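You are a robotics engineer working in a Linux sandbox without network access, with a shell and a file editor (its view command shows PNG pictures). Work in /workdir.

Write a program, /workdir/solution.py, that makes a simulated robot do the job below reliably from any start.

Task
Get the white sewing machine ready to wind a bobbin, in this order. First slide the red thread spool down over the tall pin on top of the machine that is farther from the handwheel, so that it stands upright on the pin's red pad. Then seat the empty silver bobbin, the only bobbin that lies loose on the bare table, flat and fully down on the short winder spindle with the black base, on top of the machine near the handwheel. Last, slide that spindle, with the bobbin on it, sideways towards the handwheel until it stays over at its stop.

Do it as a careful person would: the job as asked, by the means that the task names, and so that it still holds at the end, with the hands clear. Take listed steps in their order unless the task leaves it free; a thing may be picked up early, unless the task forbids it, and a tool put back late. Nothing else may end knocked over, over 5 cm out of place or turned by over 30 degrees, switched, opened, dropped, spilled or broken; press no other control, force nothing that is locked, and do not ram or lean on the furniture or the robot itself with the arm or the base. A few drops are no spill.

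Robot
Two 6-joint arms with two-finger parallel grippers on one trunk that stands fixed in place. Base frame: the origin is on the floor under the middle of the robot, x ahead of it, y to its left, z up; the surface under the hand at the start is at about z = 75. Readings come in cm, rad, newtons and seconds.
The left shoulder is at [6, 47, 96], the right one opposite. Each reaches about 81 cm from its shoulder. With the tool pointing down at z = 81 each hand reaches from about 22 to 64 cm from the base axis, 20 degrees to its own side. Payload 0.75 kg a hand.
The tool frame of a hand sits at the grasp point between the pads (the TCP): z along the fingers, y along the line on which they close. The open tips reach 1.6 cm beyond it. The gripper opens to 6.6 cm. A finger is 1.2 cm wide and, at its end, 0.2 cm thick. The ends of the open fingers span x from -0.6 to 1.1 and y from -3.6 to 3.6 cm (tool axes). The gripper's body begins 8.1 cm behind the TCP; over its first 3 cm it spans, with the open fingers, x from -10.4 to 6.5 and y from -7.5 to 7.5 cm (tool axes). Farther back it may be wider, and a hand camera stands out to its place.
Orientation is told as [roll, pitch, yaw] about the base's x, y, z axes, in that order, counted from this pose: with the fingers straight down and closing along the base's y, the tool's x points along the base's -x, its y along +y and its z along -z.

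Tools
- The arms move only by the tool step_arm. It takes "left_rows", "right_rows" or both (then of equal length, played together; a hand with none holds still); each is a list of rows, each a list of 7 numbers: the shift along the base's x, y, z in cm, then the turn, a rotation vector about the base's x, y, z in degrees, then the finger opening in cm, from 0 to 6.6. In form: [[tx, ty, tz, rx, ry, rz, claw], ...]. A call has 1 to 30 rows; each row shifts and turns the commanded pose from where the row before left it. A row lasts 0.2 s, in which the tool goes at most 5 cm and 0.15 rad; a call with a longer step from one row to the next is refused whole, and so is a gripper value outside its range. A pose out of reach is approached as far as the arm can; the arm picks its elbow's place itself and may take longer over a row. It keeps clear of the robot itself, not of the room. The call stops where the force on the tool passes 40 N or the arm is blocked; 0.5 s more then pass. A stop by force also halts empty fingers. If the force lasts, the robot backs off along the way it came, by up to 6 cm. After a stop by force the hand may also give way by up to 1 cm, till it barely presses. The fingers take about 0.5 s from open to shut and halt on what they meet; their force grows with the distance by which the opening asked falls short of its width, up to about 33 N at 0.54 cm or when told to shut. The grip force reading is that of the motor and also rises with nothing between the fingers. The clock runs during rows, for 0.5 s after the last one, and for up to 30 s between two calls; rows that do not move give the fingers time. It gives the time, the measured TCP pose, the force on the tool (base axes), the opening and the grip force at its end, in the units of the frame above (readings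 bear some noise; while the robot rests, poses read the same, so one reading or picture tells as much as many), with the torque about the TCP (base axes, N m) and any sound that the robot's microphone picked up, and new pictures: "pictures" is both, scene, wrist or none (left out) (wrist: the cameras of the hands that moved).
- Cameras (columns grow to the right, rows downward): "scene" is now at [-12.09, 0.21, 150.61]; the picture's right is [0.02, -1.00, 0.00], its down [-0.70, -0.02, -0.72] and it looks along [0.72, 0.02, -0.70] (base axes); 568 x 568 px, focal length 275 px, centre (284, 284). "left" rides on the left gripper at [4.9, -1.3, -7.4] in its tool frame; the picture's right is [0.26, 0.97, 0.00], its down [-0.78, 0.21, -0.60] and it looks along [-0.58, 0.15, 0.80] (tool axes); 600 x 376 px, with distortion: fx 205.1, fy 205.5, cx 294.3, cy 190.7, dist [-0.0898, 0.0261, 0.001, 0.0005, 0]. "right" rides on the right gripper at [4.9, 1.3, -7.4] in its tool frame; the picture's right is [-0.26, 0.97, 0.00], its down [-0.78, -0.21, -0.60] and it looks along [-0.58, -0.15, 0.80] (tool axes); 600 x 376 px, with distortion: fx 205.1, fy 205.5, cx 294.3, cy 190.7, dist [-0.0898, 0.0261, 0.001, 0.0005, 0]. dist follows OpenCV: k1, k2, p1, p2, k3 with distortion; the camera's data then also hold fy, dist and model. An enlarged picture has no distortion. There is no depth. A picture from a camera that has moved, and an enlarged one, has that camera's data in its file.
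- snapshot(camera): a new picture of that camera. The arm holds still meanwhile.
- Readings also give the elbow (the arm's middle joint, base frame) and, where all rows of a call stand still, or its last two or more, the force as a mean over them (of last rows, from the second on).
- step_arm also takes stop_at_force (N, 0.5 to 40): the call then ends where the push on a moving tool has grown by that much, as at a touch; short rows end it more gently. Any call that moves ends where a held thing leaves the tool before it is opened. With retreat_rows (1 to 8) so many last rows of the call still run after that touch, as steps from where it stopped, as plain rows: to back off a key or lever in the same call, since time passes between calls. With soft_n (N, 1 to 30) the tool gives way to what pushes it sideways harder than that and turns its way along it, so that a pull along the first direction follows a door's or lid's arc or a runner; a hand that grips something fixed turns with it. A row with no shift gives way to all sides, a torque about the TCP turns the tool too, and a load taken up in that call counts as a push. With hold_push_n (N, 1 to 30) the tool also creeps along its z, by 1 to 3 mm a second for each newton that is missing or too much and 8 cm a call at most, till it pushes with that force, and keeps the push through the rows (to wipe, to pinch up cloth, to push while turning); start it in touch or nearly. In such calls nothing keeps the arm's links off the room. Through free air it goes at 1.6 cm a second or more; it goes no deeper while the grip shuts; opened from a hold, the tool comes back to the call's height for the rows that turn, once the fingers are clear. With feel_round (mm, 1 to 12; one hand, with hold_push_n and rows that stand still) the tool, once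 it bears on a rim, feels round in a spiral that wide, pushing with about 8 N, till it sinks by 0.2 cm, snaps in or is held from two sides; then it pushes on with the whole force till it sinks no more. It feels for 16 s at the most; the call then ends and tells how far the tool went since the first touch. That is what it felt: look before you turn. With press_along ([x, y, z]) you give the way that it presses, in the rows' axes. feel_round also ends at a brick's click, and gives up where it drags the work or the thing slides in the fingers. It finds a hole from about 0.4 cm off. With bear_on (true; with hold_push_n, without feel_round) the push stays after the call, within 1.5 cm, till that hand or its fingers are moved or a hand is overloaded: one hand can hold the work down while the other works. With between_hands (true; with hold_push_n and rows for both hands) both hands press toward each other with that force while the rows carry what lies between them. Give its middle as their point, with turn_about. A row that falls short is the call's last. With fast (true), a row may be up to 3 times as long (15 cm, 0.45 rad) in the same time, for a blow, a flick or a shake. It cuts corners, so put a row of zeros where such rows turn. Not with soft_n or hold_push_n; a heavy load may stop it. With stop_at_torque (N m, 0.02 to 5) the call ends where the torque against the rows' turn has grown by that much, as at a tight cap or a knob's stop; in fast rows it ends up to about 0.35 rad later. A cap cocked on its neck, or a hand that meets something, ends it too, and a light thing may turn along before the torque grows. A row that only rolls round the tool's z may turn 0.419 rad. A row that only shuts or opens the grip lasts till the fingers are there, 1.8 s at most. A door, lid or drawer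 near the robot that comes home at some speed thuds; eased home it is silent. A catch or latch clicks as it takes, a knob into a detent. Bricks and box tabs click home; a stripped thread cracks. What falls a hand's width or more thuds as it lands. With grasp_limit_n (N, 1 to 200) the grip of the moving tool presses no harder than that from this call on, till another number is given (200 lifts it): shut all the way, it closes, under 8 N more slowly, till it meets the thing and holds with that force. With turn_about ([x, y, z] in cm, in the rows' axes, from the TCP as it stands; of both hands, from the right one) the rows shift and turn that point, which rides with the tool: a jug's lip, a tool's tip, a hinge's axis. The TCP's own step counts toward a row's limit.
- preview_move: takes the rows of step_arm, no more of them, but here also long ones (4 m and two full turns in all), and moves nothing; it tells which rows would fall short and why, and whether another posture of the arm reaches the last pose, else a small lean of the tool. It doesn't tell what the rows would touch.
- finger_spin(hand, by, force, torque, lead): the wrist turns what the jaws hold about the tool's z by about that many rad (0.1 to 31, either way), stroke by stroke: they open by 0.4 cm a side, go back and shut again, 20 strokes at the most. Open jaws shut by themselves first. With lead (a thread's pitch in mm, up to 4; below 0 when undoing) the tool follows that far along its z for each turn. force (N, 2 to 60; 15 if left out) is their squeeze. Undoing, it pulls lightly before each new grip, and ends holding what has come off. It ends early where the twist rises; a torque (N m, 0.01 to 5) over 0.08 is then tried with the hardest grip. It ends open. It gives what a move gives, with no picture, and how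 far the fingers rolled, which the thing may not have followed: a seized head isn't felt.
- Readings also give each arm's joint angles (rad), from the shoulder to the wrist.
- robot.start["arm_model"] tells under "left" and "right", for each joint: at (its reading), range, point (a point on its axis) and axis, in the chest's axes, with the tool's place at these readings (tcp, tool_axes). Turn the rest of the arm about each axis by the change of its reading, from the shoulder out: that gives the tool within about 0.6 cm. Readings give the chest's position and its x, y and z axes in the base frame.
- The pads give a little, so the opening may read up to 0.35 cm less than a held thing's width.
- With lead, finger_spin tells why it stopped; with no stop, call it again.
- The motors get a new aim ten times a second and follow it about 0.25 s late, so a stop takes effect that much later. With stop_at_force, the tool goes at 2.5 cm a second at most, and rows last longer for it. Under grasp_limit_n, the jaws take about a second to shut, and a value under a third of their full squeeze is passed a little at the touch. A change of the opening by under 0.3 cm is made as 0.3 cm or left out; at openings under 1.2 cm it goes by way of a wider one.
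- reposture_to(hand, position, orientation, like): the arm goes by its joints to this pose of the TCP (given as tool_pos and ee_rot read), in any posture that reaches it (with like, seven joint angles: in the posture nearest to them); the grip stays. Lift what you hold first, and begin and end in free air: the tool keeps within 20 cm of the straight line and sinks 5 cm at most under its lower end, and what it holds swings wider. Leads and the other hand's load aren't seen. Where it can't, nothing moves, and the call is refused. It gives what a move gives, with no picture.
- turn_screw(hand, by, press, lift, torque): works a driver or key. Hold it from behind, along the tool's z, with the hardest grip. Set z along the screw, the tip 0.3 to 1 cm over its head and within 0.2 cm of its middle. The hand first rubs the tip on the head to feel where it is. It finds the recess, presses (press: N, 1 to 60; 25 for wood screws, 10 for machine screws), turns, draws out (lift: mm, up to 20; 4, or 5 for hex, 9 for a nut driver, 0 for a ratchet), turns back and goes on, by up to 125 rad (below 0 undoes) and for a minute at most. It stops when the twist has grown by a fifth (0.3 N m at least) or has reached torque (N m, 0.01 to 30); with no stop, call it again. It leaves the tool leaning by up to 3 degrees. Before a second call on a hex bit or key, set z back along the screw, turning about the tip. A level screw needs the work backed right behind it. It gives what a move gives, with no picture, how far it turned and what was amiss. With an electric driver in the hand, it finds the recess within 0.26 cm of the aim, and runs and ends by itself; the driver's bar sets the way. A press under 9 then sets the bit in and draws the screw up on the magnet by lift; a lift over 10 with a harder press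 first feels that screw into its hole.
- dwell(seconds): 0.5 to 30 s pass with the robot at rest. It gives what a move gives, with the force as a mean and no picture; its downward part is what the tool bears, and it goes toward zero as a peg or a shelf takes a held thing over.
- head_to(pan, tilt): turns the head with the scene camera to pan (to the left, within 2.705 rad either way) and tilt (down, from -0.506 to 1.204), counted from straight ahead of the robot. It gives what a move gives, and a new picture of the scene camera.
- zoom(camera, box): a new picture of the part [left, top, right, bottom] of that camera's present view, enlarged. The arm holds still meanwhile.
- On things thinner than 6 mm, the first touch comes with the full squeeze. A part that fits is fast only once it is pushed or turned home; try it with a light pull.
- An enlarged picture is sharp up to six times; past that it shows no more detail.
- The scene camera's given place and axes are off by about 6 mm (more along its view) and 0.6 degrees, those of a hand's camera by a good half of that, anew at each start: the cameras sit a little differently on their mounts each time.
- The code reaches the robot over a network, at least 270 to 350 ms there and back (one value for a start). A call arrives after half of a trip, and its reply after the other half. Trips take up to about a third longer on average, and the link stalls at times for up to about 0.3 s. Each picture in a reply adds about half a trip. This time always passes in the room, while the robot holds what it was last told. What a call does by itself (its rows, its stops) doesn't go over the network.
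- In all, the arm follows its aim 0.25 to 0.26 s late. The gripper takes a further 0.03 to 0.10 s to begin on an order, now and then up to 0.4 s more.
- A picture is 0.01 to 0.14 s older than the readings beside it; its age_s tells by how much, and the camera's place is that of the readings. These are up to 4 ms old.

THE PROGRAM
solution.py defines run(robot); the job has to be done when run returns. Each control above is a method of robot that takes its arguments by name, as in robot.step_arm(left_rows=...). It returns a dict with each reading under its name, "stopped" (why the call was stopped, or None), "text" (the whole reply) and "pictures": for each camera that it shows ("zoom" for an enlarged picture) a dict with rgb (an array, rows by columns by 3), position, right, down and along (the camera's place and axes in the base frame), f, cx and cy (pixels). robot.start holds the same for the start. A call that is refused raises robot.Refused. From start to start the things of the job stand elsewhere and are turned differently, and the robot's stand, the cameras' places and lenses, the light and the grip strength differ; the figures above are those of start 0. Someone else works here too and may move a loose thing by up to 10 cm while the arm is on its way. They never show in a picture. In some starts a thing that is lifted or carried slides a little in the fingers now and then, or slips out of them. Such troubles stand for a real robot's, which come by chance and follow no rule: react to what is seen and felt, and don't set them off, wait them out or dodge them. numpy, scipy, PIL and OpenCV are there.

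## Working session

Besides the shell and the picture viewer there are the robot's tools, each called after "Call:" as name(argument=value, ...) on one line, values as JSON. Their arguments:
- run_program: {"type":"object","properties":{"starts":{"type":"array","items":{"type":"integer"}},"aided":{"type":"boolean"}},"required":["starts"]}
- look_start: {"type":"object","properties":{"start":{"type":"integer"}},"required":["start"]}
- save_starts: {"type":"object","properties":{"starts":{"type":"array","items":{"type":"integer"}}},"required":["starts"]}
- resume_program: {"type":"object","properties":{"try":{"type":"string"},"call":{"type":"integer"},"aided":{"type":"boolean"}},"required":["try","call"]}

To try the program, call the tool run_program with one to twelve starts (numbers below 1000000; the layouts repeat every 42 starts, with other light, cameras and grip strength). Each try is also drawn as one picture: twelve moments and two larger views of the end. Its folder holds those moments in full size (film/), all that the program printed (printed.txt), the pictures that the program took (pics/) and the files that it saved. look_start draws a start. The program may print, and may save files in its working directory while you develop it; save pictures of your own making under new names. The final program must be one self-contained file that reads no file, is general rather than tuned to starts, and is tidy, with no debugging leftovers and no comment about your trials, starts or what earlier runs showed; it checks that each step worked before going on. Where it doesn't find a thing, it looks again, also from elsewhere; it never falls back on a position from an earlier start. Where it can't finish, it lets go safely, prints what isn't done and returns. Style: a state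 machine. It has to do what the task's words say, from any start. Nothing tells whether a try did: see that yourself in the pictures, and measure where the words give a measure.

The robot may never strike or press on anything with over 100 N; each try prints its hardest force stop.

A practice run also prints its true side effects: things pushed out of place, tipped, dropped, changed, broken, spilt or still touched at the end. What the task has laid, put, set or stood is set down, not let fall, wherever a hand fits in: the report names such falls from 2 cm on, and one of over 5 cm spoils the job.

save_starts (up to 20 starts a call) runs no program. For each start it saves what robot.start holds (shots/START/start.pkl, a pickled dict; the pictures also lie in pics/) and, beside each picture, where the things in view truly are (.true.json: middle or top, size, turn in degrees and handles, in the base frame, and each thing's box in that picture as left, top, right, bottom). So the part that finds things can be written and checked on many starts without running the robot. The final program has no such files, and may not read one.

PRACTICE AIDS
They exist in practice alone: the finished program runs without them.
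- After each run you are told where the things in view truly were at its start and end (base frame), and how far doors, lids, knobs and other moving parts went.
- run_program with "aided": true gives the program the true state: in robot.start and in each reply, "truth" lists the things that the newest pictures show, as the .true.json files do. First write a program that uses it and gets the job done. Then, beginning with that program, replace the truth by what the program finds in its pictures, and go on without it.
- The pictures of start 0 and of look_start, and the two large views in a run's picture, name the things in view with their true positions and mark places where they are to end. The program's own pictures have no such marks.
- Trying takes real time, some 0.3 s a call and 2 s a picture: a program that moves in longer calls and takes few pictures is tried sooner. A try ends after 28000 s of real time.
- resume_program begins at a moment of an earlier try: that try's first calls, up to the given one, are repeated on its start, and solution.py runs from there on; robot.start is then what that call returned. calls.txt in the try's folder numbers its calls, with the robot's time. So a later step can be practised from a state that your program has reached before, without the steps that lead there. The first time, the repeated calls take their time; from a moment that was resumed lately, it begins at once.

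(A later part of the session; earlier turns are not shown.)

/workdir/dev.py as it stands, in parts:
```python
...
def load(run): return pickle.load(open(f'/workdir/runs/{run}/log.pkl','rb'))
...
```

Call:
run_program(starts=[510,511,512,513,514,515,516,517,518,519,520,521])

```text
start 510: the program ran to its end; ended at 301 s after 167 calls; force stops 0; side effects: none; picture: runs/043_start510/film.png
truly, at the start (base frame, cm): thread spool middle [31.8, 20.0, 77.4], turned 13.0 degrees; left spool pin top [45.1, -1.8, 104.6], turned -90.0 degrees; empty bobbin middle [36.5, -28.1, 75.6], turned 94.0 degrees; winder bobbin seat top [43.3, -10.4, 104.9], turned -90.0 degrees; tension dial middle [40.3, 16.4, 99.0], turned to 60.0 degrees (shut 0.0, open 160.0); handwheel middle [43.3, -17.1, 99.0], turned to -0.0 degrees (shut 0.0, open 360.0); take-up lever middle [39.6, 13.9, 98.6], slid to -0.0 (shut -5.0, open 3.0); thread spool middle [36.0, 36.0, 77.4], turned -90.0 degrees; tailors chalk middle [28.3, -55.0, 75.3], turned -90.0 degrees; stubby screwdriver middle [28.0, 60.0, 76.6], turned -90.0 degrees; length dial middle [37.9, -9.3, 99.3], turned to 110.0 degrees (shut 0.0, open 220.0); button middle [44.0, -45.5, 75.2], turned -30.0 degrees; lint brush middle [20.0, 60.1, 75.3], turned -90.0 degrees; button middle [46.5, -51.5, 75.2], turned -60.0 degrees
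truly, at the end (base frame, cm): thread spool middle [45.0, -1.7, 107.0], turned -73.0 degrees; left spool pin top [45.1, -1.8, 104.6], turned -90.0 degrees; empty bobbin middle [43.3, -11.2, 105.5], turned -14.0 degrees; winder bobbin seat top [43.3, -11.2, 104.9], turned -90.0 degrees; bobbin winder middle [43.3, -11.2, 104.6], slid to 0.8 (shut 0.0, open 0.8); tension dial middle [40.3, 16.4, 99.0], turned to 60.0 degrees (shut 0.0, open 160.0); handwheel middle [43.3, -17.1, 99.0], turned to -0.7 degrees (shut 0.0, open 360.0); take-up lever middle [39.6, 13.9, 98.6], slid to -0.01 (shut -5.0, open 3.0); stubby screwdriver middle [28.0, 60.0, 76.6], turned -90.0 degrees
truly, parts that move: tension dial turns from 0 (shut) to 160 (open) degrees: 60 at the start, 60 to 60 on the way, 60 at the end; handwheel turns from 0 (shut) to 360 (open) degrees: -0 at the start, -0.7 to -0 on the way, -0.7 at the end; take-up lever slides from -50 (shut) to 30 (open) mm: -0 at the start, -0.1 to -0 on the way, -0.1 at the end; length dial turns from 0 (shut) to 220 (open) degrees: 110 at the start, 110 to 110 on the way, 110 at the end; bobbin winder slides from 0 (shut) to 8 (open) mm: 0 at the start, 0 to 8 on the way, 8 at the end; needle bar slides from -17 (shut) to 17 (open) mm: 6.3 at the start, 6.3 to 6.3 on the way, 6.3 at the end; presser bar slides from -2 (shut) to 11 (open) mm: 6.4 at the start, 6.4 to 6.4 on the way, 6.4 at the end; carrying handle turns from 0 (shut) to 90 (open) degrees: -0 at the start, -0 to -0 on the way, -0 at the end
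thread: the bobbin has shifted in the hand
The machine is ready to wind a bobbin.

start 511: the program ran to its end; ended at 273 s after 154 calls; force stops 0; side effects: none; picture: runs/043_start511/film.png
truly, at the start (base frame, cm): thread spool middle [30.9, 33.2, 77.4], turned -13.0 degrees; left spool pin top [55.1, 8.2, 104.6], turned -90.0 degrees; empty bobbin middle [36.6, -10.1, 75.6], turned -159.0 degrees; winder bobbin seat top [53.3, -0.4, 104.9], turned -90.0 degrees; carrying handle middle [49.6, 12.5, 105.0], turned to -0.0 degrees (shut 0.0, open 90.0); tailors chalk middle [38.3, -45.0, 75.3], turned -90.0 degrees; thread spool middle [46.0, 46.0, 77.4], turned -90.0 degrees
truly, at the end (base frame, cm): thread spool middle [55.1, 8.1, 107.0], turned -123.0 degrees; left spool pin top [55.1, 8.2, 104.6], turned -90.0 degrees; empty bobbin middle [53.3, -1.2, 105.5], turned -167.0 degrees; winder bobbin seat top [53.3, -1.2, 104.9], turned -90.0 degrees; bobbin winder middle [53.3, -1.2, 104.6], slid to 0.8 (shut 0.0, open 0.8)
truly, parts that move: carrying handle turns from 0 (shut) to 90 (open) degrees: -0 at the start, -0 to -0 on the way, -0 at the end; bobbin winder slides from 0 (shut) to 8 (open) mm: 0 at the start, 0 to 8 on the way, 8 at the end; pattern dial turns from 0 (shut) to 280 (open) degrees: 0 at the start, 0 to 0 on the way, 0 at the end; reverse lever slides from 0 (shut) to 11 (open) mm: -0 at the start, -0 to -0 on the way, -0 at the end; length dial turns from 0 (shut) to 220 (open) degrees: 110 at the start, 110 to 110 on the way, 110 at the end; power switch turns from -12 (shut) to 12 (open) degrees: -12 at the start, -12 to -12 on the way, -12 at the end; handwheel turns from 0 (shut) to 360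 (open) degrees: -0 at the start, -0.7 to -0 on the way, -0.7 at the end; winder spindle turns from 0 (shut) to 360 (open) degrees: -0 at the start, -1.6 to 25.4 on the way, 21.5 at the end
The machine is ready to wind a bobbin.

start 512: the program ran to its end; ended at 332 s after 169 calls; force stops 0; side effects: none; picture: runs/043_start512/film.png
truly, at the start (base frame, cm): thread spool middle [30.1, 34.0, 77.4], turned -124.0 degrees; left spool pin top [50.1, -1.8, 104.6], turned -90.0 degrees; empty bobbin middle [31.1, -20.9, 75.6], turned 147.0 degrees; winder bobbin seat top [48.3, -10.4, 104.9], turned -90.0 degrees; tension dial middle [45.3, 16.4, 99.0], turned to 60.0 degrees (shut 0.0, open 160.0); handwheel middle [48.3, -17.1, 99.0], turned to -0.0 degrees (shut 0.0, open 360.0); thread spool middle [41.0, 36.0, 77.4], turned -90.0 degrees; tailors chalk middle [33.3, -55.0, 75.3], turned -90.0 degrees; stubby screwdriver middle [33.0, 60.0, 76.6], turned -90.0 degrees; lint brush middle [25.0, 60.1, 75.3], turned -90.0 degrees; length dial middle [42.9, -9.3, 99.3], turned to 110.0 degrees (shut 0.0, open 220.0); button middle [49.0, -45.5, 75.2], turned -30.0 degrees
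truly, at the end (base frame, cm): thread spool middle [50.1, -1.7, 107.0], turned 126.0 degrees; left spool pin top [50.1, -1.8, 104.6], turned -90.0 degrees; empty bobbin middle [48.3, -11.2, 105.5], turned 76.0 degrees; winder bobbin seat top [48.3, -11.2, 104.9], turned -90.0 degrees; bobbin winder middle [48.3, -11.2, 104.6], slid to 0.8 (shut 0.0, open 0.8); tension dial middle [45.3, 16.4, 99.0], turned to 60.0 degrees (shut 0.0, open 160.0); handwheel middle [48.3, -17.1, 99.0], turned to -0.6 degrees (shut 0.0, open 360.0); stubby screwdriver middle [33.0, 60.0, 76.6], turned -90.0 degrees
truly, parts that move: tension dial turns from 0 (shut) to 160 (open) degrees: 60 at the start, 60 to 60 on the way, 60 at the end; handwheel turns from 0 (shut) to 360 (open) degrees: -0 at the start, -0.6 to -0 on the way, -0.6 at the end; length dial turns from 0 (shut) to 220 (open) degrees: 110 at the start, 110 to 110 on the way, 110 at the end; bobbin winder slides from 0 (shut) to 8 (open) mm: 0 at the start, 0 to 8 on the way, 8 at the end; feed dogs slides from -4 (shut) to 4 (open) mm: -0 at the start, -0 to -0 on the way, -0 at the end; presser bar slides from -2 (shut) to 11 (open) mm: 6.4 at the start, 6.4 to 6.4 on the way, 6.4 at the end; carrying handle turns from 0 (shut) to 90 (open) degrees: -0 at the start, -0 to -0 on the way, -0 at the end; pattern dial turns from 0 (shut) to 280 (open) degrees: 0 at the start, 0 to 0 on the way, 0 at the end
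grasp: the bobbin isn't where it was
The machine is ready to wind a bobbin.

start 513: the program ran to its end; ended at 280 s after 154 calls; force stops 0; side effects: none; picture: runs/043_start513/film.png
truly, at the start (base frame, cm): thread spool middle [52.1, 35.7, 77.4], turned -37.0 degrees; left spool pin top [55.1, 8.2, 104.6], turned -90.0 degrees; empty bobbin middle [43.6, -12.5, 75.6], turned 81.0 degrees; winder bobbin seat top [53.3, -0.4, 104.9], turned -90.0 degrees; tension dial middle [50.3, 26.4, 99.0], turned to 60.0 degrees (shut 0.0, open 160.0); carrying handle middle [49.6, 12.5, 105.0], turned to -0.0 degrees (shut 0.0, open 90.0); tailors chalk middle [38.3, -45.0, 75.3], turned -90.0 degrees; thread spool middle [46.0, 46.0, 77.4], turned -90.0 degrees
truly, at the end (base frame, cm): thread spool middle [55.1, 8.2, 107.0], turned 15.0 degrees; left spool pin top [55.1, 8.2, 104.6], turned -90.0 degrees; empty bobbin middle [53.3, -1.2, 105.5], turned 40.0 degrees; winder bobbin seat top [53.3, -1.2, 104.9], turned -90.0 degrees; bobbin winder middle [53.3, -1.2, 104.6], slid to 0.8 (shut 0.0, open 0.8); tension dial middle [50.3, 26.4, 99.0], turned to 60.0 degrees (shut 0.0, open 160.0)
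truly, parts that move: tension dial turns from 0 (shut) to 160 (open) degrees: 60 at the start, 60 to 60 on the way, 60 at the end; carrying handle turns from 0 (shut) to 90 (open) degrees: -0 at the start, -0 to -0 on the way, -0 at the end; bobbin winder slides from 0 (shut) to 8 (open) mm: 0 at the start, 0 to 8 on the way, 8 at the end; take-up lever slides from -50 (shut) to 30 (open) mm: -0 at the start, -0.1 to -0 on the way, -0.1 at the end; needle threader lever slides from 0 (shut) to 22 (open) mm: -0 at the start, -0 to -0 on the way, -0 at the end; needle bar carrier slides from -3 (shut) to 3 (open) mm: 0 at the start, 0 to 0 on the way, 0 at the end; presser bar slides from -2 (shut) to 11 (open) mm: 6.4 at the start, 6.4 to 6.4 on the way, 6.4 at the end; needle bar slides from -17 (shut) to 17 (open) mm: 6.3 at the start, 6.3 to 6.3 on the way, 6.3 at the end
The machine is ready to wind a bobbin.

start 514: the program ran to its end; ended at 270 s after 144 calls; force stops 0; side effects: none; picture: runs/043_start514/film.png
truly, at the start (base frame, cm): thread spool middle [23.5, 20.1, 77.4], turned -128.0 degrees; left spool pin top [45.1, -1.8, 104.6], turned -90.0 degrees; empty bobbin middle [33.7, -22.2, 75.6], turned -150.0 degrees; winder bobbin seat top [43.3, -10.4, 104.9], turned -90.0 degrees; tension dial middle [40.3, 16.4, 99.0], turned to 60.0 degrees (shut 0.0, open 160.0); handwheel middle [43.3, -17.1, 99.0], turned to -0.0 degrees (shut 0.0, open 360.0); thread spool middle [36.0, 36.0, 77.4], turned -90.0 degrees; tailors chalk middle [28.3, -55.0, 75.3], turned -90.0 degrees; stubby screwdriver middle [28.0, 60.0, 76.6], turned -90.0 degrees; length dial middle [37.9, -9.3, 99.3], turned to 110.0 degrees (shut 0.0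, open 220.0); button middle [44.0, -45.5, 75.2], turned -30.0 degrees; lint brush middle [20.0, 60.1, 75.3], turned -90.0 degrees; button middle [46.5, -51.5, 75.2], turned -60.0 degrees
truly, at the end (base frame, cm): thread spool middle [45.0, -1.8, 107.0], turned -77.0 degrees; left spool pin top [45.1, -1.8, 104.6], turned -90.0 degrees; empty bobbin middle [43.3, -11.2, 105.5], turned 167.0 degrees; winder bobbin seat top [43.3, -11.2, 104.9], turned -90.0 degrees; bobbin winder middle [43.3, -11.2, 104.6], slid to 0.8 (shut 0.0, open 0.8); handwheel middle [43.3, -17.1, 99.0], turned to -0.6 degrees (shut 0.0, open 360.0); tension dial middle [40.3, 16.4, 99.0], turned to 60.0 degrees (shut 0.0, open 160.0); tailors chalk middle [28.3, -55.0, 75.3], turned -90.0 degrees; stubby screwdriver middle [28.0, 60.0, 76.6], turned -90.0 degrees
truly, parts that move: tension dial turns from 0 (shut) to 160 (open) degrees: 60 at the start, 60 to 60 on the way, 60 at the end; handwheel turns from 0 (shut) to 360 (open) degrees: -0 at the start, -0.6 to -0 on the way, -0.6 at the end; length dial turns from 0 (shut) to 220 (open) degrees: 110 at the start, 110 to 110 on the way, 110 at the end; bobbin winder slides from 0 (shut) to 8 (open) mm: 0 at the start, 0 to 8 on the way, 8 at the end; feed dogs slides from -4 (shut) to 4 (open) mm: -0 at the start, -0 to -0 on the way, -0 at the end; carrying handle turns from 0 (shut) to 90 (open) degrees: -0 at the start, -0 to -0 on the way, -0 at the end; pattern dial turns from 0 (shut) to 280 (open) degrees: 0 at the start, 0 to 0 on the way, 0 at the end; reverse lever slides from 0 (shut) to 11 (open) mm: -0 at the start, -0 to -0 on the way, -0 at the end
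The machine is ready to wind a bobbin.

start 515: the program ran to its end; ended at 297 s after 159 calls; force stops 0; side effects: none; picture: runs/043_start515/film.png
truly, at the start (base frame, cm): thread spool middle [31.4, 43.0, 77.4], turned 160.0 degrees; left spool pin top [45.1, 8.2, 104.6], turned -90.0 degrees; empty bobbin middle [38.9, -14.4, 75.6], turned -40.0 degrees; winder bobbin seat top [43.3, -0.4, 104.9], turned -90.0 degrees; tension dial middle [40.3, 26.4, 99.0], turned to 60.0 degrees (shut 0.0, open 160.0); take-up lever middle [39.6, 23.9, 98.6], slid to -0.0 (shut -5.0, open 3.0); carrying handle middle [39.6, 12.5, 105.0], turned to -0.0 degrees (shut 0.0, open 90.0); thread spool middle [36.0, 46.0, 77.4], turned -90.0 degrees; tailors chalk middle [28.3, -45.0, 75.3], turned -90.0 degrees; hemmer foot middle [41.5, 23.9, 83.3], turned -98.0 degrees; extension table middle [42.0, 24.5, 79.9], turned -90.0 degrees; button middle [46.5, -41.5, 75.2], turned -60.0 degrees; button middle [44.0, -35.5, 75.2], turned -30.0 degrees
truly, at the end (base frame, cm): thread spool middle [45.1, 8.2, 107.0], turned 62.0 degrees; left spool pin top [45.1, 8.2, 104.6], turned -90.0 degrees; empty bobbin middle [43.3, -1.2, 105.5], turned -97.0 degrees; winder bobbin seat top [43.3, -1.2, 104.9], turned -90.0 degrees; bobbin winder middle [43.3, -1.2, 104.6], slid to 0.8 (shut 0.0, open 0.8); tension dial middle [40.3, 26.4, 99.0], turned to 60.0 degrees (shut 0.0, open 160.0); take-up lever middle [39.6, 23.9, 98.6], slid to -0.01 (shut -5.0, open 3.0); carrying handle middle [39.6, 12.5, 105.0], turned to -0.0 degrees (shut 0.0, open 90.0); thread spool middle [36.0, 46.0, 77.4], turned -90.0 degrees; tailors chalk middle [28.3, -45.0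, 75.3], turned -90.0 degrees
truly, parts that move: tension dial turns from 0 (shut) to 160 (open) degrees: 60 at the start, 60 to 60 on the way, 60 at the end; take-up lever slides from -50 (shut) to 30 (open) mm: -0 at the start, -0.1 to -0 on the way, -0.1 at the end; carrying handle turns from 0 (shut) to 90 (open) degrees: -0 at the start, -0 to -0 on the way, -0 at the end; bobbin winder slides from 0 (shut) to 8 (open) mm: 0 at the start, 0 to 8 on the way, 8 at the end; needle bar slides from -17 (shut) to 17 (open) mm: 6.3 at the start, 6.3 to 6.3 on the way, 6.3 at the end; presser bar slides from -2 (shut) to 11 (open) mm: 6.4 at the start, 6.4 to 6.4 on the way, 6.4 at the end; length dial turns from 0 (shut) to 220 (open) degrees: 110 at the start, 110 to 110 on the way, 110 at the end; handwheel turns from 0 (shut) to 360 (open) degrees: -0 at the start, -0.7 to -0 on the way, -0.7 at the end
The machine is ready to wind a bobbin.

start 516: the program ran to its end; ended at 279 s after 152 calls; force stops 0; side effects: none; picture: runs/043_start516/film.png
truly, at the start (base frame, cm): thread spool middle [30.4, 28.5, 77.4], turned 159.0 degrees; left spool pin top [45.1, -1.8, 104.6], turned -90.0 degrees; empty bobbin middle [28.3, -29.1, 75.6], turned 5.0 degrees; winder bobbin seat top [43.3, -10.4, 104.9], turned -90.0 degrees; tension dial middle [40.3, 16.4, 99.0], turned to 60.0 degrees (shut 0.0, open 160.0); handwheel middle [43.3, -17.1, 99.0], turned to -0.0 degrees (shut 0.0, open 360.0); take-up lever middle [39.6, 13.9, 98.6], slid to -0.0 (shut -5.0, open 3.0); thread spool middle [36.0, 36.0, 77.4], turned -90.0 degrees; tailors chalk middle [28.3, -55.0, 75.3], turned -90.0 degrees; length dial middle [37.9, -9.3,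 99.3], turned to 110.0 degrees (shut 0.0, open 220.0); stubby screwdriver middle [28.0, 60.0, 76.6], turned -90.0 degrees; button middle [44.0, -45.5, 75.2], turned -30.0 degrees; lint brush middle [20.0, 60.1, 75.3], turned -90.0 degrees; button middle [46.5, -51.5, 75.2], turned -60.0 degrees
truly, at the end (base frame, cm): thread spool middle [45.2, -1.7, 107.0], turned -145.0 degrees; left spool pin top [45.1, -1.8, 104.6], turned -90.0 degrees; empty bobbin middle [43.3, -11.2, 105.5], turned -52.0 degrees; winder bobbin seat top [43.3, -11.2, 104.9], turned -90.0 degrees; bobbin winder middle [43.3, -11.2, 104.6], slid to 0.8 (shut 0.0, open 0.8); tension dial middle [40.3, 16.4, 99.0], turned to 60.0 degrees (shut 0.0, open 160.0); handwheel middle [43.3, -17.1, 99.0], turned to -0.7 degrees (shut 0.0, open 360.0); take-up lever middle [39.6, 13.9, 98.6], slid to -0.01 (shut -5.0, open 3.0); stubby screwdriver middle [28.0, 60.0, 76.6], turned -90.0 degrees
truly, parts that move: tension dial turns from 0 (shut) to 160 (open) degrees: 60 at the start, 60 to 60 on the way, 60 at the end; handwheel turns from 0 (shut) to 360 (open) degrees: -0 at the start, -0.7 to -0 on the way, -0.7 at the end; take-up lever slides from -50 (shut) to 30 (open) mm: -0 at the start, -0.1 to -0 on the way, -0.1 at the end; length dial turns from 0 (shut) to 220 (open) degrees: 110 at the start, 110 to 110 on the way, 110 at the end; bobbin winder slides from 0 (shut) to 8 (open) mm: 0 at the start, 0 to 8 on the way, 8 at the end; needle bar slides from -17 (shut) to 17 (open) mm: 6.3 at the start, 6.3 to 6.3 on the way, 6.3 at the end; presser bar slides from -2 (shut) to 11 (open) mm: 6.4 at the start, 6.4 to 6.4 on the way, 6.4 at the end; feed dogs slides from -4 (shut) to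 4 (open) mm: -0 at the start, -0 to -0 on the way, -0 at the end
The machine is ready to wind a bobbin.

start 517: the program ran to its end; ended at 274 s after 145 calls; force stops 0; side effects: none; picture: runs/043_start517/film.png
truly, at the start (base frame, cm): thread spool middle [37.0, 40.7, 77.4], turned 24.0 degrees; left spool pin top [45.1, 8.2, 104.6], turned -90.0 degrees; empty bobbin middle [30.3, -8.6, 75.6], turned 150.0 degrees; winder bobbin seat top [43.3, -0.4, 104.9], turned -90.0 degrees; tension dial middle [40.3, 26.4, 99.0], turned to 60.0 degrees (shut 0.0, open 160.0); take-up lever middle [39.6, 23.9, 98.6], slid to -0.0 (shut -5.0, open 3.0); carrying handle middle [39.6, 12.5, 105.0], turned to -0.0 degrees (shut 0.0, open 90.0); thread spool middle [36.0, 46.0, 77.4], turned -90.0 degrees; tailors chalk middle [28.3, -45.0, 75.3], turned -90.0 degrees; hemmer foot middle [41.5, 23.9, 83.3], turned -98.0 degrees; extension table middle [42.0, 24.5, 79.9], turned -90.0 degrees; button middle [46.5, -41.5, 75.2], turned -60.0 degrees; button middle [44.0, -35.5, 75.2], turned -30.0 degrees
truly, at the end (base frame, cm): thread spool middle [45.1, 8.2, 107.0], turned 28.0 degrees; left spool pin top [45.1, 8.2, 104.6], turned -90.0 degrees; empty bobbin middle [43.3, -1.2, 105.5], turned 126.0 degrees; winder bobbin seat top [43.3, -1.2, 104.9], turned -90.0 degrees; bobbin winder middle [43.3, -1.2, 104.6], slid to 0.8 (shut 0.0, open 0.8); tension dial middle [40.3, 26.4, 99.0], turned to 60.0 degrees (shut 0.0, open 160.0); take-up lever middle [39.6, 23.9, 98.6], slid to -0.01 (shut -5.0, open 3.0); carrying handle middle [39.6, 12.5, 105.0], turned to -0.0 degrees (shut 0.0, open 90.0); thread spool middle [36.0, 46.0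, 77.4], turned -90.0 degrees
truly, parts that move: tension dial turns from 0 (shut) to 160 (open) degrees: 60 at the start, 60 to 60 on the way, 60 at the end; take-up lever slides from -50 (shut) to 30 (open) mm: -0 at the start, -0.1 to -0 on the way, -0.1 at the end; carrying handle turns from 0 (shut) to 90 (open) degrees: -0 at the start, -0 to -0 on the way, -0 at the end; bobbin winder slides from 0 (shut) to 8 (open) mm: 0 at the start, 0 to 8 on the way, 8 at the end; needle bar slides from -17 (shut) to 17 (open) mm: 6.3 at the start, 6.3 to 6.3 on the way, 6.3 at the end; presser bar slides from -2 (shut) to 11 (open) mm: 6.4 at the start, 6.4 to 6.4 on the way, 6.4 at the end; feed dogs slides from -4 (shut) to 4 (open) mm: -0 at the start, -0 to -0 on the way, -0 at the end; needle threader lever slides from 0 (shut) to 22 (open) mm: -0 at the start, -0 to -0 on the way, -0 at the end
The machine is ready to wind a bobbin.

start 518: the program ran to its end; ended at 347 s after 174 calls; force stops 0; side effects: none; picture: runs/043_start518/film.png
truly, at the start (base frame, cm): thread spool middle [36.8, 36.4, 77.4], turned -107.0 degrees; left spool pin top [50.1, 3.2, 104.6], turned -90.0 degrees; empty bobbin middle [35.7, -14.7, 75.6], turned 49.0 degrees; winder bobbin seat top [48.3, -5.4, 104.9], turned -90.0 degrees; tension dial middle [45.3, 21.4, 99.0], turned to 60.0 degrees (shut 0.0, open 160.0); thread spool middle [41.0, 41.0, 77.4], turned -90.0 degrees; tailors chalk middle [33.3, -50.0, 75.3], turned -90.0 degrees; handwheel middle [48.3, -12.1, 99.0], turned to -0.0 degrees (shut 0.0, open 360.0); carrying handle middle [44.6, 7.5, 105.0], turned to -0.0 degrees (shut 0.0, open 90.0); stubby screwdriver middle [33.0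, 65.0, 76.6], turned -90.0 degrees; lint brush middle [25.0, 65.1, 75.3], turned -90.0 degrees
truly, at the end (base frame, cm): thread spool middle [50.1, 3.2, 107.0], turned 170.0 degrees; left spool pin top [50.1, 3.2, 104.6], turned -90.0 degrees; empty bobbin middle [48.3, -6.2, 105.5], turned 149.0 degrees; winder bobbin seat top [48.3, -6.2, 104.9], turned -90.0 degrees; bobbin winder middle [48.3, -6.2, 104.6], slid to 0.8 (shut 0.0, open 0.8); tension dial middle [45.3, 21.4, 99.0], turned to 60.0 degrees (shut 0.0, open 160.0)
truly, parts that move: tension dial turns from 0 (shut) to 160 (open) degrees: 60 at the start, 60 to 60 on the way, 60 at the end; handwheel turns from 0 (shut) to 360 (open) degrees: -0 at the start, -0.6 to -0 on the way, -0.6 at the end; carrying handle turns from 0 (shut) to 90 (open) degrees: -0 at the start, -0 to -0 on the way, -0 at the end; bobbin winder slides from 0 (shut) to 8 (open) mm: 0 at the start, 0 to 8 on the way, 8 at the end; pattern dial turns from 0 (shut) to 280 (open) degrees: 0 at the start, 0 to 0 on the way, 0 at the end; reverse lever slides from 0 (shut) to 11 (open) mm: -0 at the start, -0 to -0 on the way, -0 at the end; length dial turns from 0 (shut) to 220 (open) degrees: 110 at the start, 110 to 110 on the way, 110 at the end; power switch turns from -12 (shut) to 12 (open) degrees: -12 at the start, -12 to -12 on the way, -12 at the end
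grasp: the bobbin isn't where it was
The machine is ready to wind a bobbin.

start 519: the program ran to its end; ended at 390 s after 195 calls; force stops 0; side effects: none; picture: runs/043_start519/film.png
truly, at the start (base frame, cm): thread spool middle [31.2, 21.8, 77.4], turned -130.0 degrees; left spool pin top [50.1, -6.8, 104.6], turned -90.0 degrees; empty bobbin middle [37.7, -34.4, 75.6], turned 160.0 degrees; winder bobbin seat top [48.3, -15.4, 104.9], turned -90.0 degrees; handwheel middle [48.3, -22.1, 99.0], turned to -0.0 degrees (shut 0.0, open 360.0); length dial middle [42.9, -14.3, 99.3], turned to 110.0 degrees (shut 0.0, open 220.0); stubby screwdriver middle [33.0, 55.0, 76.6], turned -90.0 degrees; lint brush middle [25.0, 55.1, 75.3], turned -90.0 degrees; tension dial middle [45.3, 11.4, 99.0], turned to 60.0 degrees (shut 0.0, open 160.0); tailors chalk middle [33.3, -60.0, 75.3], turned -90.0 degrees; thread spool middle [41.0, 31.0, 77.4], turned -90.0 degrees; pattern dial middle [41.7, -14.3, 90.0], turned to 0.0 degrees (shut 0.0, open 280.0); take-up lever middle [44.6, 8.9, 98.6], slid to -0.0 (shut -5.0, open 3.0)
truly, at the end (base frame, cm): thread spool middle [50.0, -6.9, 107.0], turned 143.0 degrees; left spool pin top [50.1, -6.8, 104.6], turned -90.0 degrees; empty bobbin middle [48.3, -16.2, 105.5], turned 109.0 degrees; winder bobbin seat top [48.3, -16.2, 104.9], turned -90.0 degrees; bobbin winder middle [48.3, -16.2, 104.6], slid to 0.8 (shut 0.0, open 0.8); handwheel middle [48.3, -22.1, 99.0], turned to -0.5 degrees (shut 0.0, open 360.0); winder spindle middle [48.3, -16.2, 105.3], turned to 16.2 degrees (shut 0.0, open 360.0); stubby screwdriver middle [33.0, 55.0, 76.6], turned -90.0 degrees;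 length dial middle [42.9, -14.3, 99.3], turned to 110.0 degrees (shut 0.0, open 220.0)
truly, parts that move: handwheel turns from 0 (shut) to 360 (open) degrees: -0 at the start, -0.5 to -0 on the way, -0.5 at the end; length dial turns from 0 (shut) to 220 (open) degrees: 110 at the start, 110 to 110 on the way, 110 at the end; tension dial turns from 0 (shut) to 160 (open) degrees: 60 at the start, 60 to 60 on the way, 60 at the end; pattern dial turns from 0 (shut) to 280 (open) degrees: 0 at the start, 0 to 0 on the way, 0 at the end; take-up lever slides from -50 (shut) to 30 (open) mm: -0 at the start, -0.1 to -0 on the way, -0.1 at the end; bobbin winder slides from 0 (shut) to 8 (open) mm: 0 at the start, 0 to 8 on the way, 8 at the end; winder spindle turns from 0 (shut) to 360 (open) degrees: -0 at the start, -0 to 16.2 on the way, 16.2 at the end; needle bar slides from -17 (shut) to 17 (open) mm: 6.3 at the start, 6.2 to 6.3 on the way, 6.2 at the end
grasp: the bobbin isn't where it was
The machine is ready to wind a bobbin.

start 520: the program ran to its end; ended at 277 s after 151 calls; force stops 0; side effects: none; picture: runs/043_start520/film.png
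truly, at the start (base frame, cm): thread spool middle [30.6, 43.4, 77.4], turned 130.0 degrees; left spool pin top [55.1, 18.2, 104.6], turned -90.0 degrees; empty bobbin middle [41.9, -4.8, 75.6], turned -125.0 degrees; winder bobbin seat top [53.3, 9.6, 104.9], turned -90.0 degrees; tension dial middle [50.3, 36.4, 99.0], turned to 60.0 degrees (shut 0.0, open 160.0); carrying handle middle [49.6, 22.5, 105.0], turned to -0.0 degrees (shut 0.0, open 90.0); extension table middle [52.0, 34.5, 79.9], turned -90.0 degrees; thread spool middle [46.0, 56.0, 77.4], turned -90.0 degrees; tailors chalk middle [38.3, -35.0, 75.3], turned -90.0 degrees; length dial middle [47.9, 10.7, 99.3], turned to 110.0 degrees (shut 0.0, open 220.0); sewing machine middle [52.0, 23.0, 92.4], turned -90.0 degrees
truly, at the end (base frame, cm): thread spool middle [55.1, 18.2, 107.0], turned 0.0 degrees; left spool pin top [55.1, 18.2, 104.6], turned -90.0 degrees; empty bobbin middle [53.3, 8.8, 105.5], turned -148.0 degrees; winder bobbin seat top [53.3, 8.8, 104.9], turned -90.0 degrees; bobbin winder middle [53.3, 8.8, 104.6], slid to 0.8 (shut 0.0, open 0.8); tension dial middle [50.3, 36.4, 99.0], turned to 60.0 degrees (shut 0.0, open 160.0); carrying handle middle [49.6, 22.5, 105.0], turned to -0.0 degrees (shut 0.0, open 90.0)
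truly, parts that move: tension dial turns from 0 (shut) to 160 (open) degrees: 60 at the start, 60 to 60 on the way, 60 at the end; carrying handle turns from 0 (shut) to 90 (open) degrees: -0 at the start, -0 to -0 on the way, -0 at the end; length dial turns from 0 (shut) to 220 (open) degrees: 110 at the start, 110 to 110 on the way, 110 at the end; take-up lever slides from -50 (shut) to 30 (open) mm: -0 at the start, -0 to -0 on the way, -0 at the end; bobbin winder slides from 0 (shut) to 8 (open) mm: 0 at the start, 0 to 8 on the way, 8 at the end; needle threader lever slides from 0 (shut) to 22 (open) mm: -0 at the start, -0 to -0 on the way, -0 at the end; needle bar slides from -17 (shut) to 17 (open) mm: 6.3 at the start, 6.3 to 6.3 on the way, 6.3 at the end; needle bar carrier slides from -3 (shut) to 3 (open) mm: 0 at the start, 0 to 0 on the way, 0 at the end
The machine is ready to wind a bobbin.

start 521: the program ran to its end; ended at 290 s after 153 calls; force stops 0; side effects: none; picture: runs/043_start521/film.png
truly, at the start (base frame, cm): thread spool middle [26.6, 20.8, 77.4], turned 137.0 degrees; left spool pin top [45.1, -1.8, 104.6], turned -90.0 degrees; empty bobbin middle [31.5, -25.9, 75.6], turned 178.0 degrees; winder bobbin seat top [43.3, -10.4, 104.9], turned -90.0 degrees; tension dial middle [40.3, 16.4, 99.0], turned to 60.0 degrees (shut 0.0, open 160.0); handwheel middle [43.3, -17.1, 99.0], turned to -0.0 degrees (shut 0.0, open 360.0); thread spool middle [36.0, 36.0, 77.4], turned -90.0 degrees; tailors chalk middle [28.3, -55.0, 75.3], turned -90.0 degrees; length dial middle [37.9, -9.3, 99.3], turned to 110.0 degrees (shut 0.0, open 220.0); stubby screwdriver middle [28.0, 60.0, 76.6], turned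 -90.0 degrees; button middle [44.0, -45.5, 75.2], turned -30.0 degrees; lint brush middle [20.0, 60.1, 75.3], turned -90.0 degrees; button middle [46.5, -51.5, 75.2], turned -60.0 degrees
truly, at the end (base frame, cm): thread spool middle [45.1, -1.7, 107.0], turned -165.0 degrees; left spool pin top [45.1, -1.8, 104.6], turned -90.0 degrees; empty bobbin middle [43.3, -11.2, 105.5], turned 110.0 degrees; winder bobbin seat top [43.3, -11.2, 104.9], turned -90.0 degrees; bobbin winder middle [43.3, -11.2, 104.6], slid to 0.8 (shut 0.0, open 0.8); tension dial middle [40.3, 16.4, 99.0], turned to 60.0 degrees (shut 0.0, open 160.0); handwheel middle [43.3, -17.1, 99.0], turned to -0.6 degrees (shut 0.0, open 360.0); winder spindle middle [43.3, -11.2, 105.3], turned to -3.5 degrees (shut 0.0, open 360.0); stubby screwdriver middle [28.0, 60.0, 76.6], turned -90.0 degrees; tailors chalk middle [28.3, -55.0, 75.3], turned -90.0 degrees
truly, parts that move: tension dial turns from 0 (shut) to 160 (open) degrees: 60 at the start, 60 to 60 on the way, 60 at the end; handwheel turns from 0 (shut) to 360 (open) degrees: -0 at the start, -0.6 to -0 on the way, -0.6 at the end; length dial turns from 0 (shut) to 220 (open) degrees: 110 at the start, 110 to 110 on the way, 110 at the end; bobbin winder slides from 0 (shut) to 8 (open) mm: 0 at the start, 0 to 8 on the way, 8 at the end; feed dogs slides from -4 (shut) to 4 (open) mm: -0 at the start, -0 to -0 on the way, -0 at the end; carrying handle turns from 0 (shut) to 90 (open) degrees: -0 at the start, -0 to -0 on the way, -0 at the end; pattern dial turns from 0 (shut) to 280 (open) degrees: 0 at the start, 0 to 0 on the way, 0 at the end; reverse lever slides from 0 (shut) to 11 (open) mm: -0 at the start, -0 to -0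 on the way, -0 at the end
The machine is ready to wind a bobbin.
```

View /workdir/runs/043_start519/film.png

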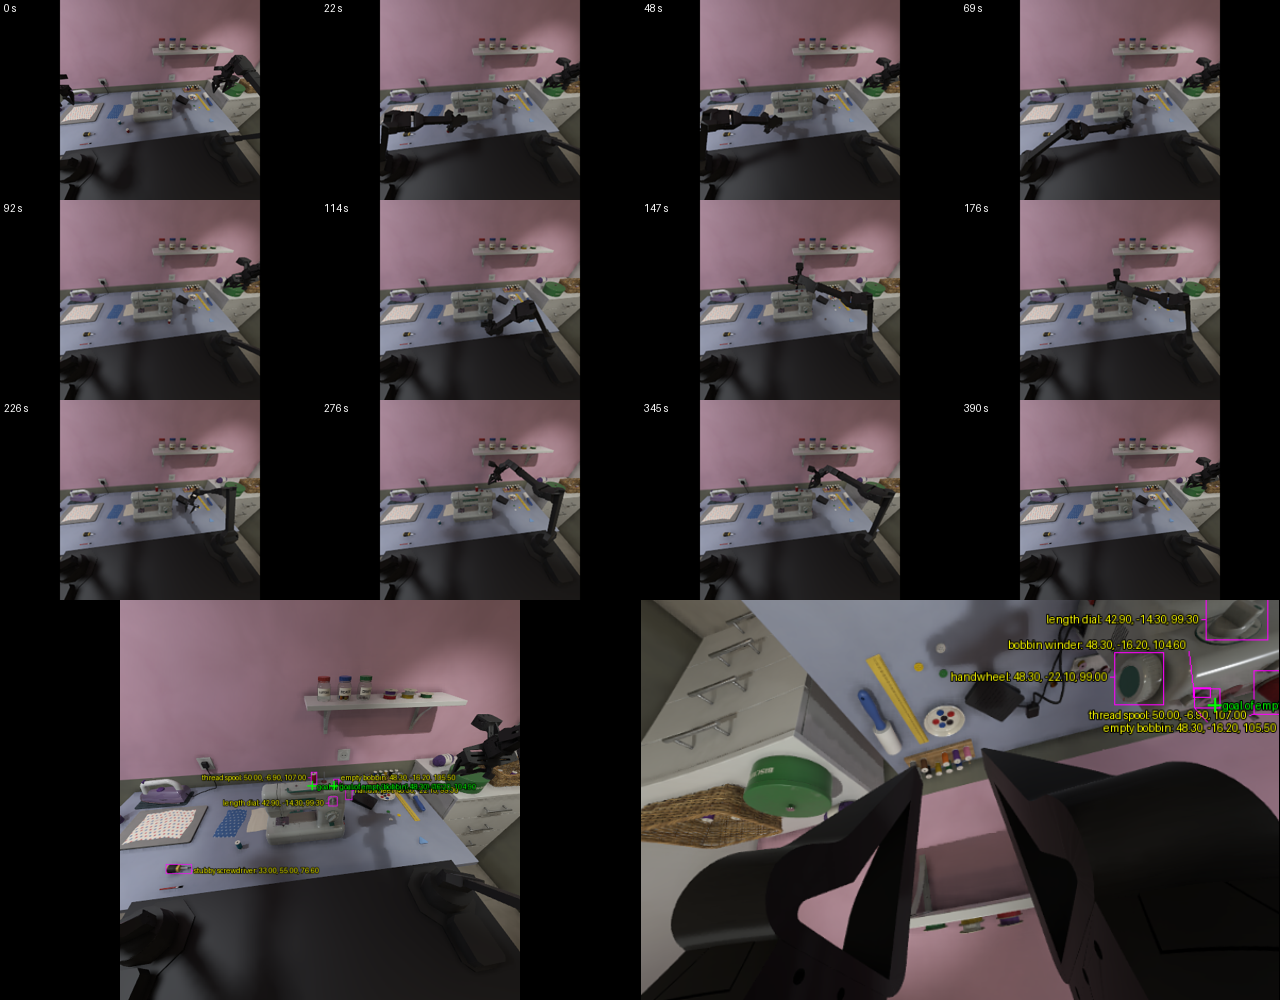

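```bash
cd /workdir; ls runs/043_start519; cat t21.py; for s in 512 518 519; do echo == $s; awk '{print $1,$2,$3,$4,$5}' runs/043_start$s/calls.txt | sed -n 55,110p | tr '\n' ';' | cut -c1-2200; echo; done
```

```text
calls.txt
film
film.png
pics
printed.txt
solution.py
import sys
from dev import *
# views RUN:call ... with best fit
cols=int(sys.argv[1]); ims=[]
for a in sys.argv[2:]:
    run,call=a.split(':'); V=load(run)['views']
    for i,v in enumerate(V):
        if v['call']!=int(call): continue
        im=np.clip(255*(v['picture']['rgb'][:,:,::-1]/255.)**0.6,0,255).astype(np.uint8).copy()
        if v['fits']:
            f=max(v['fits'],key=lambda f:f['quality'])
            for p in f['pixels'][::2]: cv2.circle(im,tuple((p*16).astype(int).tolist()),16,(0,255,0),-1,cv2.LINE_AA,4)
            print(a,round(f['quality'],2),{str(k):round(float(x),2) for k,x in f['support'].items()})
        cv2.putText(im,a,(4,20),0,0.7,(0,255,255),2)
        ims.append(im)
mont(ims,'/workdir/view/a.png',cols,1400//cols)
== 512
55 102.0 s step_arm ;56 104.8 s step_arm ;57 111.7 s step_arm ;58 112.9 s step_arm ;59 113.2 s zoom ;60 114.6 s zoom ;61 115.2 s zoom ;62 122.9 s step_arm ;63 123.2 s zoom ;64 124.6 s zoom ;65 128.4 s step_arm ;66 128.8 s zoom ;67 135.6 s step_arm ;68 138.4 s step_arm ;69 144.8 s step_arm ;70 145.2 s zoom ;71 146.5 s zoom ;72 153.8 s step_arm ;73 155.0 s step_arm ;74 155.3 s zoom ;75 162.5 s step_arm ;76 164.3 s step_arm ;77 165.1 s zoom ;78 173.1 s step_arm ;79 174.9 s step_arm ;80 175.3 s zoom ;81 176.6 s zoom ;82 180.5 s step_arm ;83 180.8 s zoom ;84 184.6 s step_arm ;85 186.4 s step_arm ;86 188.3 s step_arm ;87 188.6 s zoom ;88 191.6 s step_arm ;89 193.4 s step_arm ;90 195.2 s step_arm ;91 197.0 s step_arm ;92 198.8 s step_arm ;93 200.6 s step_arm ;94 201.0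 s zoom ;95 203.6 s step_arm ;96 203.9 s zoom ;97 207.3 s step_arm ;98 207.6 s zoom ;99 215.1 s step_arm ;100 216.8 s step_arm ;101 217.1 s zoom ;102 217.8 s zoom ;103 220.8 s step_arm ;104 221.1 s zoom ;105 224.0 s step_arm ;106 224.3 s zoom ;107 226.2 s step_arm ;108 226.5 s zoom ;109 228.5 s step_arm ;110 228.8 s zoom ;

== 518
55 102.9 s step_arm ;56 103.3 s zoom ;57 106.2 s step_arm ;58 108.6 s step_arm ;59 111.1 s step_arm ;60 113.2 s step_arm ;61 115.4 s step_arm ;62 117.5 s step_arm ;63 119.6 s step_arm ;64 121.2 s step_arm ;65 123.0 s step_arm ;66 125.5 s step_arm ;67 128.3 s step_arm ;68 134.7 s step_arm ;69 135.0 s zoom ;70 136.4 s zoom ;71 137.1 s zoom ;72 144.8 s step_arm ;73 145.1 s zoom ;74 146.6 s zoom ;75 150.5 s step_arm ;76 150.9 s zoom ;77 157.6 s step_arm ;78 160.4 s step_arm ;79 166.8 s step_arm ;80 167.1 s zoom ;81 168.6 s zoom ;82 169.3 s zoom ;83 177.5 s step_arm ;84 177.9 s zoom ;85 179.4 s zoom ;86 183.3 s step_arm ;87 185.3 s step_arm ;88 185.6 s zoom ;89 189.3 s step_arm ;90 191.1 s step_arm ;91 191.5 s zoom ;92 194.3 s step_arm ;93 194.7 s zoom ;94 197.3 s step_arm ;95 197.7 s zoom ;96 201.3 s step_arm ;97 201.7 s zoom ;98 209.4 s step_arm ;99 212.2 s step_arm ;100 212.7 s zoom ;101 213.4 s zoom ;102 216.3 s step_arm ;103 216.8 s zoom ;104 219.8 s step_arm ;105 222.0 s step_arm ;106 222.3 s zoom ;107 224.3 s step_arm ;108 224.7 s zoom ;109 226.7 s step_arm ;110 227.1 s zoom ;

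== 519
55 123.1 s step_arm ;56 125.0 s step_arm ;57 125.3 s zoom ;58 128.1 s step_arm ;59 128.5 s zoom ;60 132.1 s step_arm ;61 132.4 s zoom ;62 138.8 s step_arm ;63 139.1 s zoom ;64 139.9 s zoom ;65 143.5 s step_arm ;66 143.9 s zoom ;67 147.1 s step_arm ;68 149.2 s step_arm ;69 149.5 s zoom ;70 151.6 s step_arm ;71 151.9 s zoom ;72 153.9 s step_arm ;73 154.2 s zoom ;74 156.2 s step_arm ;75 156.6 s zoom ;76 158.6 s step_arm ;77 158.9 s zoom ;78 160.9 s step_arm ;79 161.3 s zoom ;80 163.3 s step_arm ;81 163.6 s zoom ;82 165.6 s step_arm ;83 166.0 s zoom ;84 168.0 s step_arm ;85 168.3 s zoom ;86 172.5 s step_arm ;87 172.9 s zoom ;88 175.7 s step_arm ;89 178.1 s step_arm ;90 180.6 s step_arm ;91 182.7 s step_arm ;92 184.7 s step_arm ;93 186.8 s step_arm ;94 188.4 s step_arm ;95 189.9 s step_arm ;96 192.4 s step_arm ;97 195.2 s step_arm ;98 201.9 s step_arm ;99 202.3 s zoom ;100 203.7 s zoom ;101 204.3 s zoom ;102 212.1 s step_arm ;103 212.4 s zoom ;104 213.8 s zoom ;105 217.8 s step_arm ;106 219.6 s step_arm ;107 220.0 s zoom ;108 226.4 s step_arm ;109 229.3 s step_arm ;110 235.8 s step_arm ;
```

```bash
cd /workdir && ls runs/043_start512/pics | head -80 | tr '\n' ' '; cat mont.py
```

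```text
000_left.json 000_left.png 000_right.json 000_right.png 000_scene.json 000_scene.png 002_zoom.json 002_zoom.png 005_zoom.json 005_zoom.png 006_zoom.json 006_zoom.png 007_zoom.json 007_zoom.png 008_zoom.json 008_zoom.png 009_zoom.json 009_zoom.png 013_zoom.json 013_zoom.png 014_zoom.json 014_zoom.png 017_zoom.json 017_zoom.png 019_zoom.json 019_zoom.png 023_zoom.json 023_zoom.png 025_zoom.json 025_zoom.png 028_zoom.json 028_zoom.png 032_zoom.json 032_zoom.png 033_zoom.json 033_zoom.png 036_zoom.json 036_zoom.png 038_zoom.json 038_zoom.png 041_zoom.json 041_zoom.png 043_zoom.json 043_zoom.png 045_zoom.json 045_zoom.png 048_zoom.json 048_zoom.png 050_zoom.json 050_zoom.png 052_zoom.json 052_zoom.png 055_zoom.json 055_zoom.png 074_zoom.json 074_zoom.png 075_zoom.json 075_zoom.png 076_zoom.json 076_zoom.png 079_zoom.json 079_zoom.png 080_zoom.json 080_zoom.png 082_zoom.json 082_zoom.png 088_zoom.json 088_zoom.png 089_zoom.json 089_zoom.png 093_zoom.json 093_zoom.png 097_zoom.json 097_zoom.png 101_zoom.json 101_zoom.png 102_zoom.json 102_zoom.png 104_zoom.json 104_zoom.png import cv2,numpy as np,sys
def mont(files,out,cols=3,w=None,label=True):
    ims=[cv2.imread(f) if isinstance(f,str) else f for f in files]
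    if w: ims=[cv2.resize(i,(w,int(i.shape[0]*w/i.shape[1])),interpolation=cv2.INTER_AREA if w<i.shape[1] else cv2.INTER_CUBIC) for i in ims]
    if label:
        for f,i in zip(files,ims):
            if isinstance(f,str): cv2.putText(i,'/'.join(f.split('/')[-3::2])[:-4],(4,14),0,0.45,(0,255,255),1)
    W=max(i.shape[1] for i in ims)
    rows=[]
    for k in range(0,len(ims),cols):
        r=ims[k:k+cols]; H=max(i.shape[0] for i in r)
        row=np.zeros((H,W*cols,3),np.uint8)
        for j,i in enumerate(r): row[:i.shape[0],j*W:j*W+i.shape[1]]=i
        rows.append(row)
    cv2.imwrite(out,np.vstack(rows))
if __name__=='__main__':
    mont(sys.argv[4:],sys.argv[1],int(sys.argv[2]),int(sys.argv[3]) or None)
```

```bash
cd /workdir && cat > t45.py <<'E'
import sys,glob,json
from mont import *
# head zooms of a run, with the direction of view
for run in sys.argv[1:]:
    print(run)
    for f in sorted(glob.glob(f'runs/{run}/pics/*_zoom.json')):
        j=json.load(open(f)); 
        p=j.get('position')
        if p and p[2]>140: print('  ',f.split('/')[-1],np.round(j['along'],2),round(j['f']))
E
python3 t45.py 043_start512 043_start518 043_start519
```

```text
043_start512
   006_zoom.json [ 0.7   0.08 -0.71] 1481
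   007_zoom.json [ 0.7   0.08 -0.71] 1481
   008_zoom.json [ 0.7   0.08 -0.71] 1277
   009_zoom.json [ 0.7   0.08 -0.71] 1318
   074_zoom.json [ 0.7   0.08 -0.71] 1481
   075_zoom.json [ 0.7   0.08 -0.71] 1185
   076_zoom.json [ 0.7   0.08 -0.71] 1241
   088_zoom.json [ 0.7   0.08 -0.71] 1481
   089_zoom.json [ 0.7   0.08 -0.71] 1105
   097_zoom.json [ 0.7   0.08 -0.71] 1107
   169_zoom.json [ 0.7   0.08 -0.71] 1481
   201_zoom.json [ 0.7   0.08 -0.71] 1481
043_start518
   006_zoom.json [ 0.76  0.15 -0.63] 1492
   007_zoom.json [ 0.76  0.15 -0.63] 1492
   008_zoom.json [ 0.76  0.15 -0.63] 1240
   009_zoom.json [ 0.76  0.15 -0.63] 1405
   089_zoom.json [ 0.76  0.15 -0.63] 1492
   090_zoom.json [ 0.76  0.15 -0.63] 1072
   091_zoom.json [ 0.76  0.15 -0.63] 1211
   103_zoom.json [ 0.76  0.15 -0.63] 1492
   104_zoom.json [ 0.76  0.15 -0.63] 1078
   105_zoom.json [ 0.76  0.15 -0.63] 1222
   175_zoom.json [ 0.76  0.15 -0.63] 1492
   209_zoom.json [ 0.76  0.15 -0.63] 1492
043_start519
   006_zoom.json [ 0.74 -0.11 -0.66] 1500
   007_zoom.json [ 0.74 -0.11 -0.66] 1500
   008_zoom.json [ 0.74 -0.11 -0.66] 1157
   009_zoom.json [ 0.74 -0.11 -0.66] 1216
   010_zoom.json [ 0.74 -0.11 -0.66] 989
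   031_zoom.json [ 0.74 -0.11 -0.66] 989
   053_zoom.json [ 0.74 -0.11 -0.66] 1500
   054_zoom.json [ 0.74 -0.11 -0.66] 1207
   056_zoom.json [ 0.74 -0.11 -0.66] 1385
   125_zoom.json [ 0.74 -0.11 -0.66] 1500
   126_zoom.json [ 0.74 -0.11 -0.66] 1259
   127_zoom.json [ 0.74 -0.11 -0.66] 1441
   139_zoom.json [ 0.74 -0.11 -0.66] 1500
   140_zoom.json [ 0.74 -0.11 -0.66] 1292
   141_zoom.json [ 0.74 -0.11 -0.66] 1354
   201_zoom.json [ 0.74 -0.11 -0.66] 1500
   232_zoom.json [ 0.74 -0.11 -0.66] 1500
```

```bash
cd /workdir && r=runs/043_start; python3 mont.py view/a.png 3 460 ${r}512/pics/075_zoom.png ${r}512/pics/082_zoom.png ${r}512/pics/089_zoom.png ${r}518/pics/090_zoom.png $(ls ${r}518/pics/09[3-9]_zoom.png | tail -1) ${r}518/pics/104_zoom.png ${r}519/pics/126_zoom.png $(ls ${r}519/pics/13[0-8]_zoom.png | tail -1) ${r}519/pics/140_zoom.png
```

```text
(no output)
```

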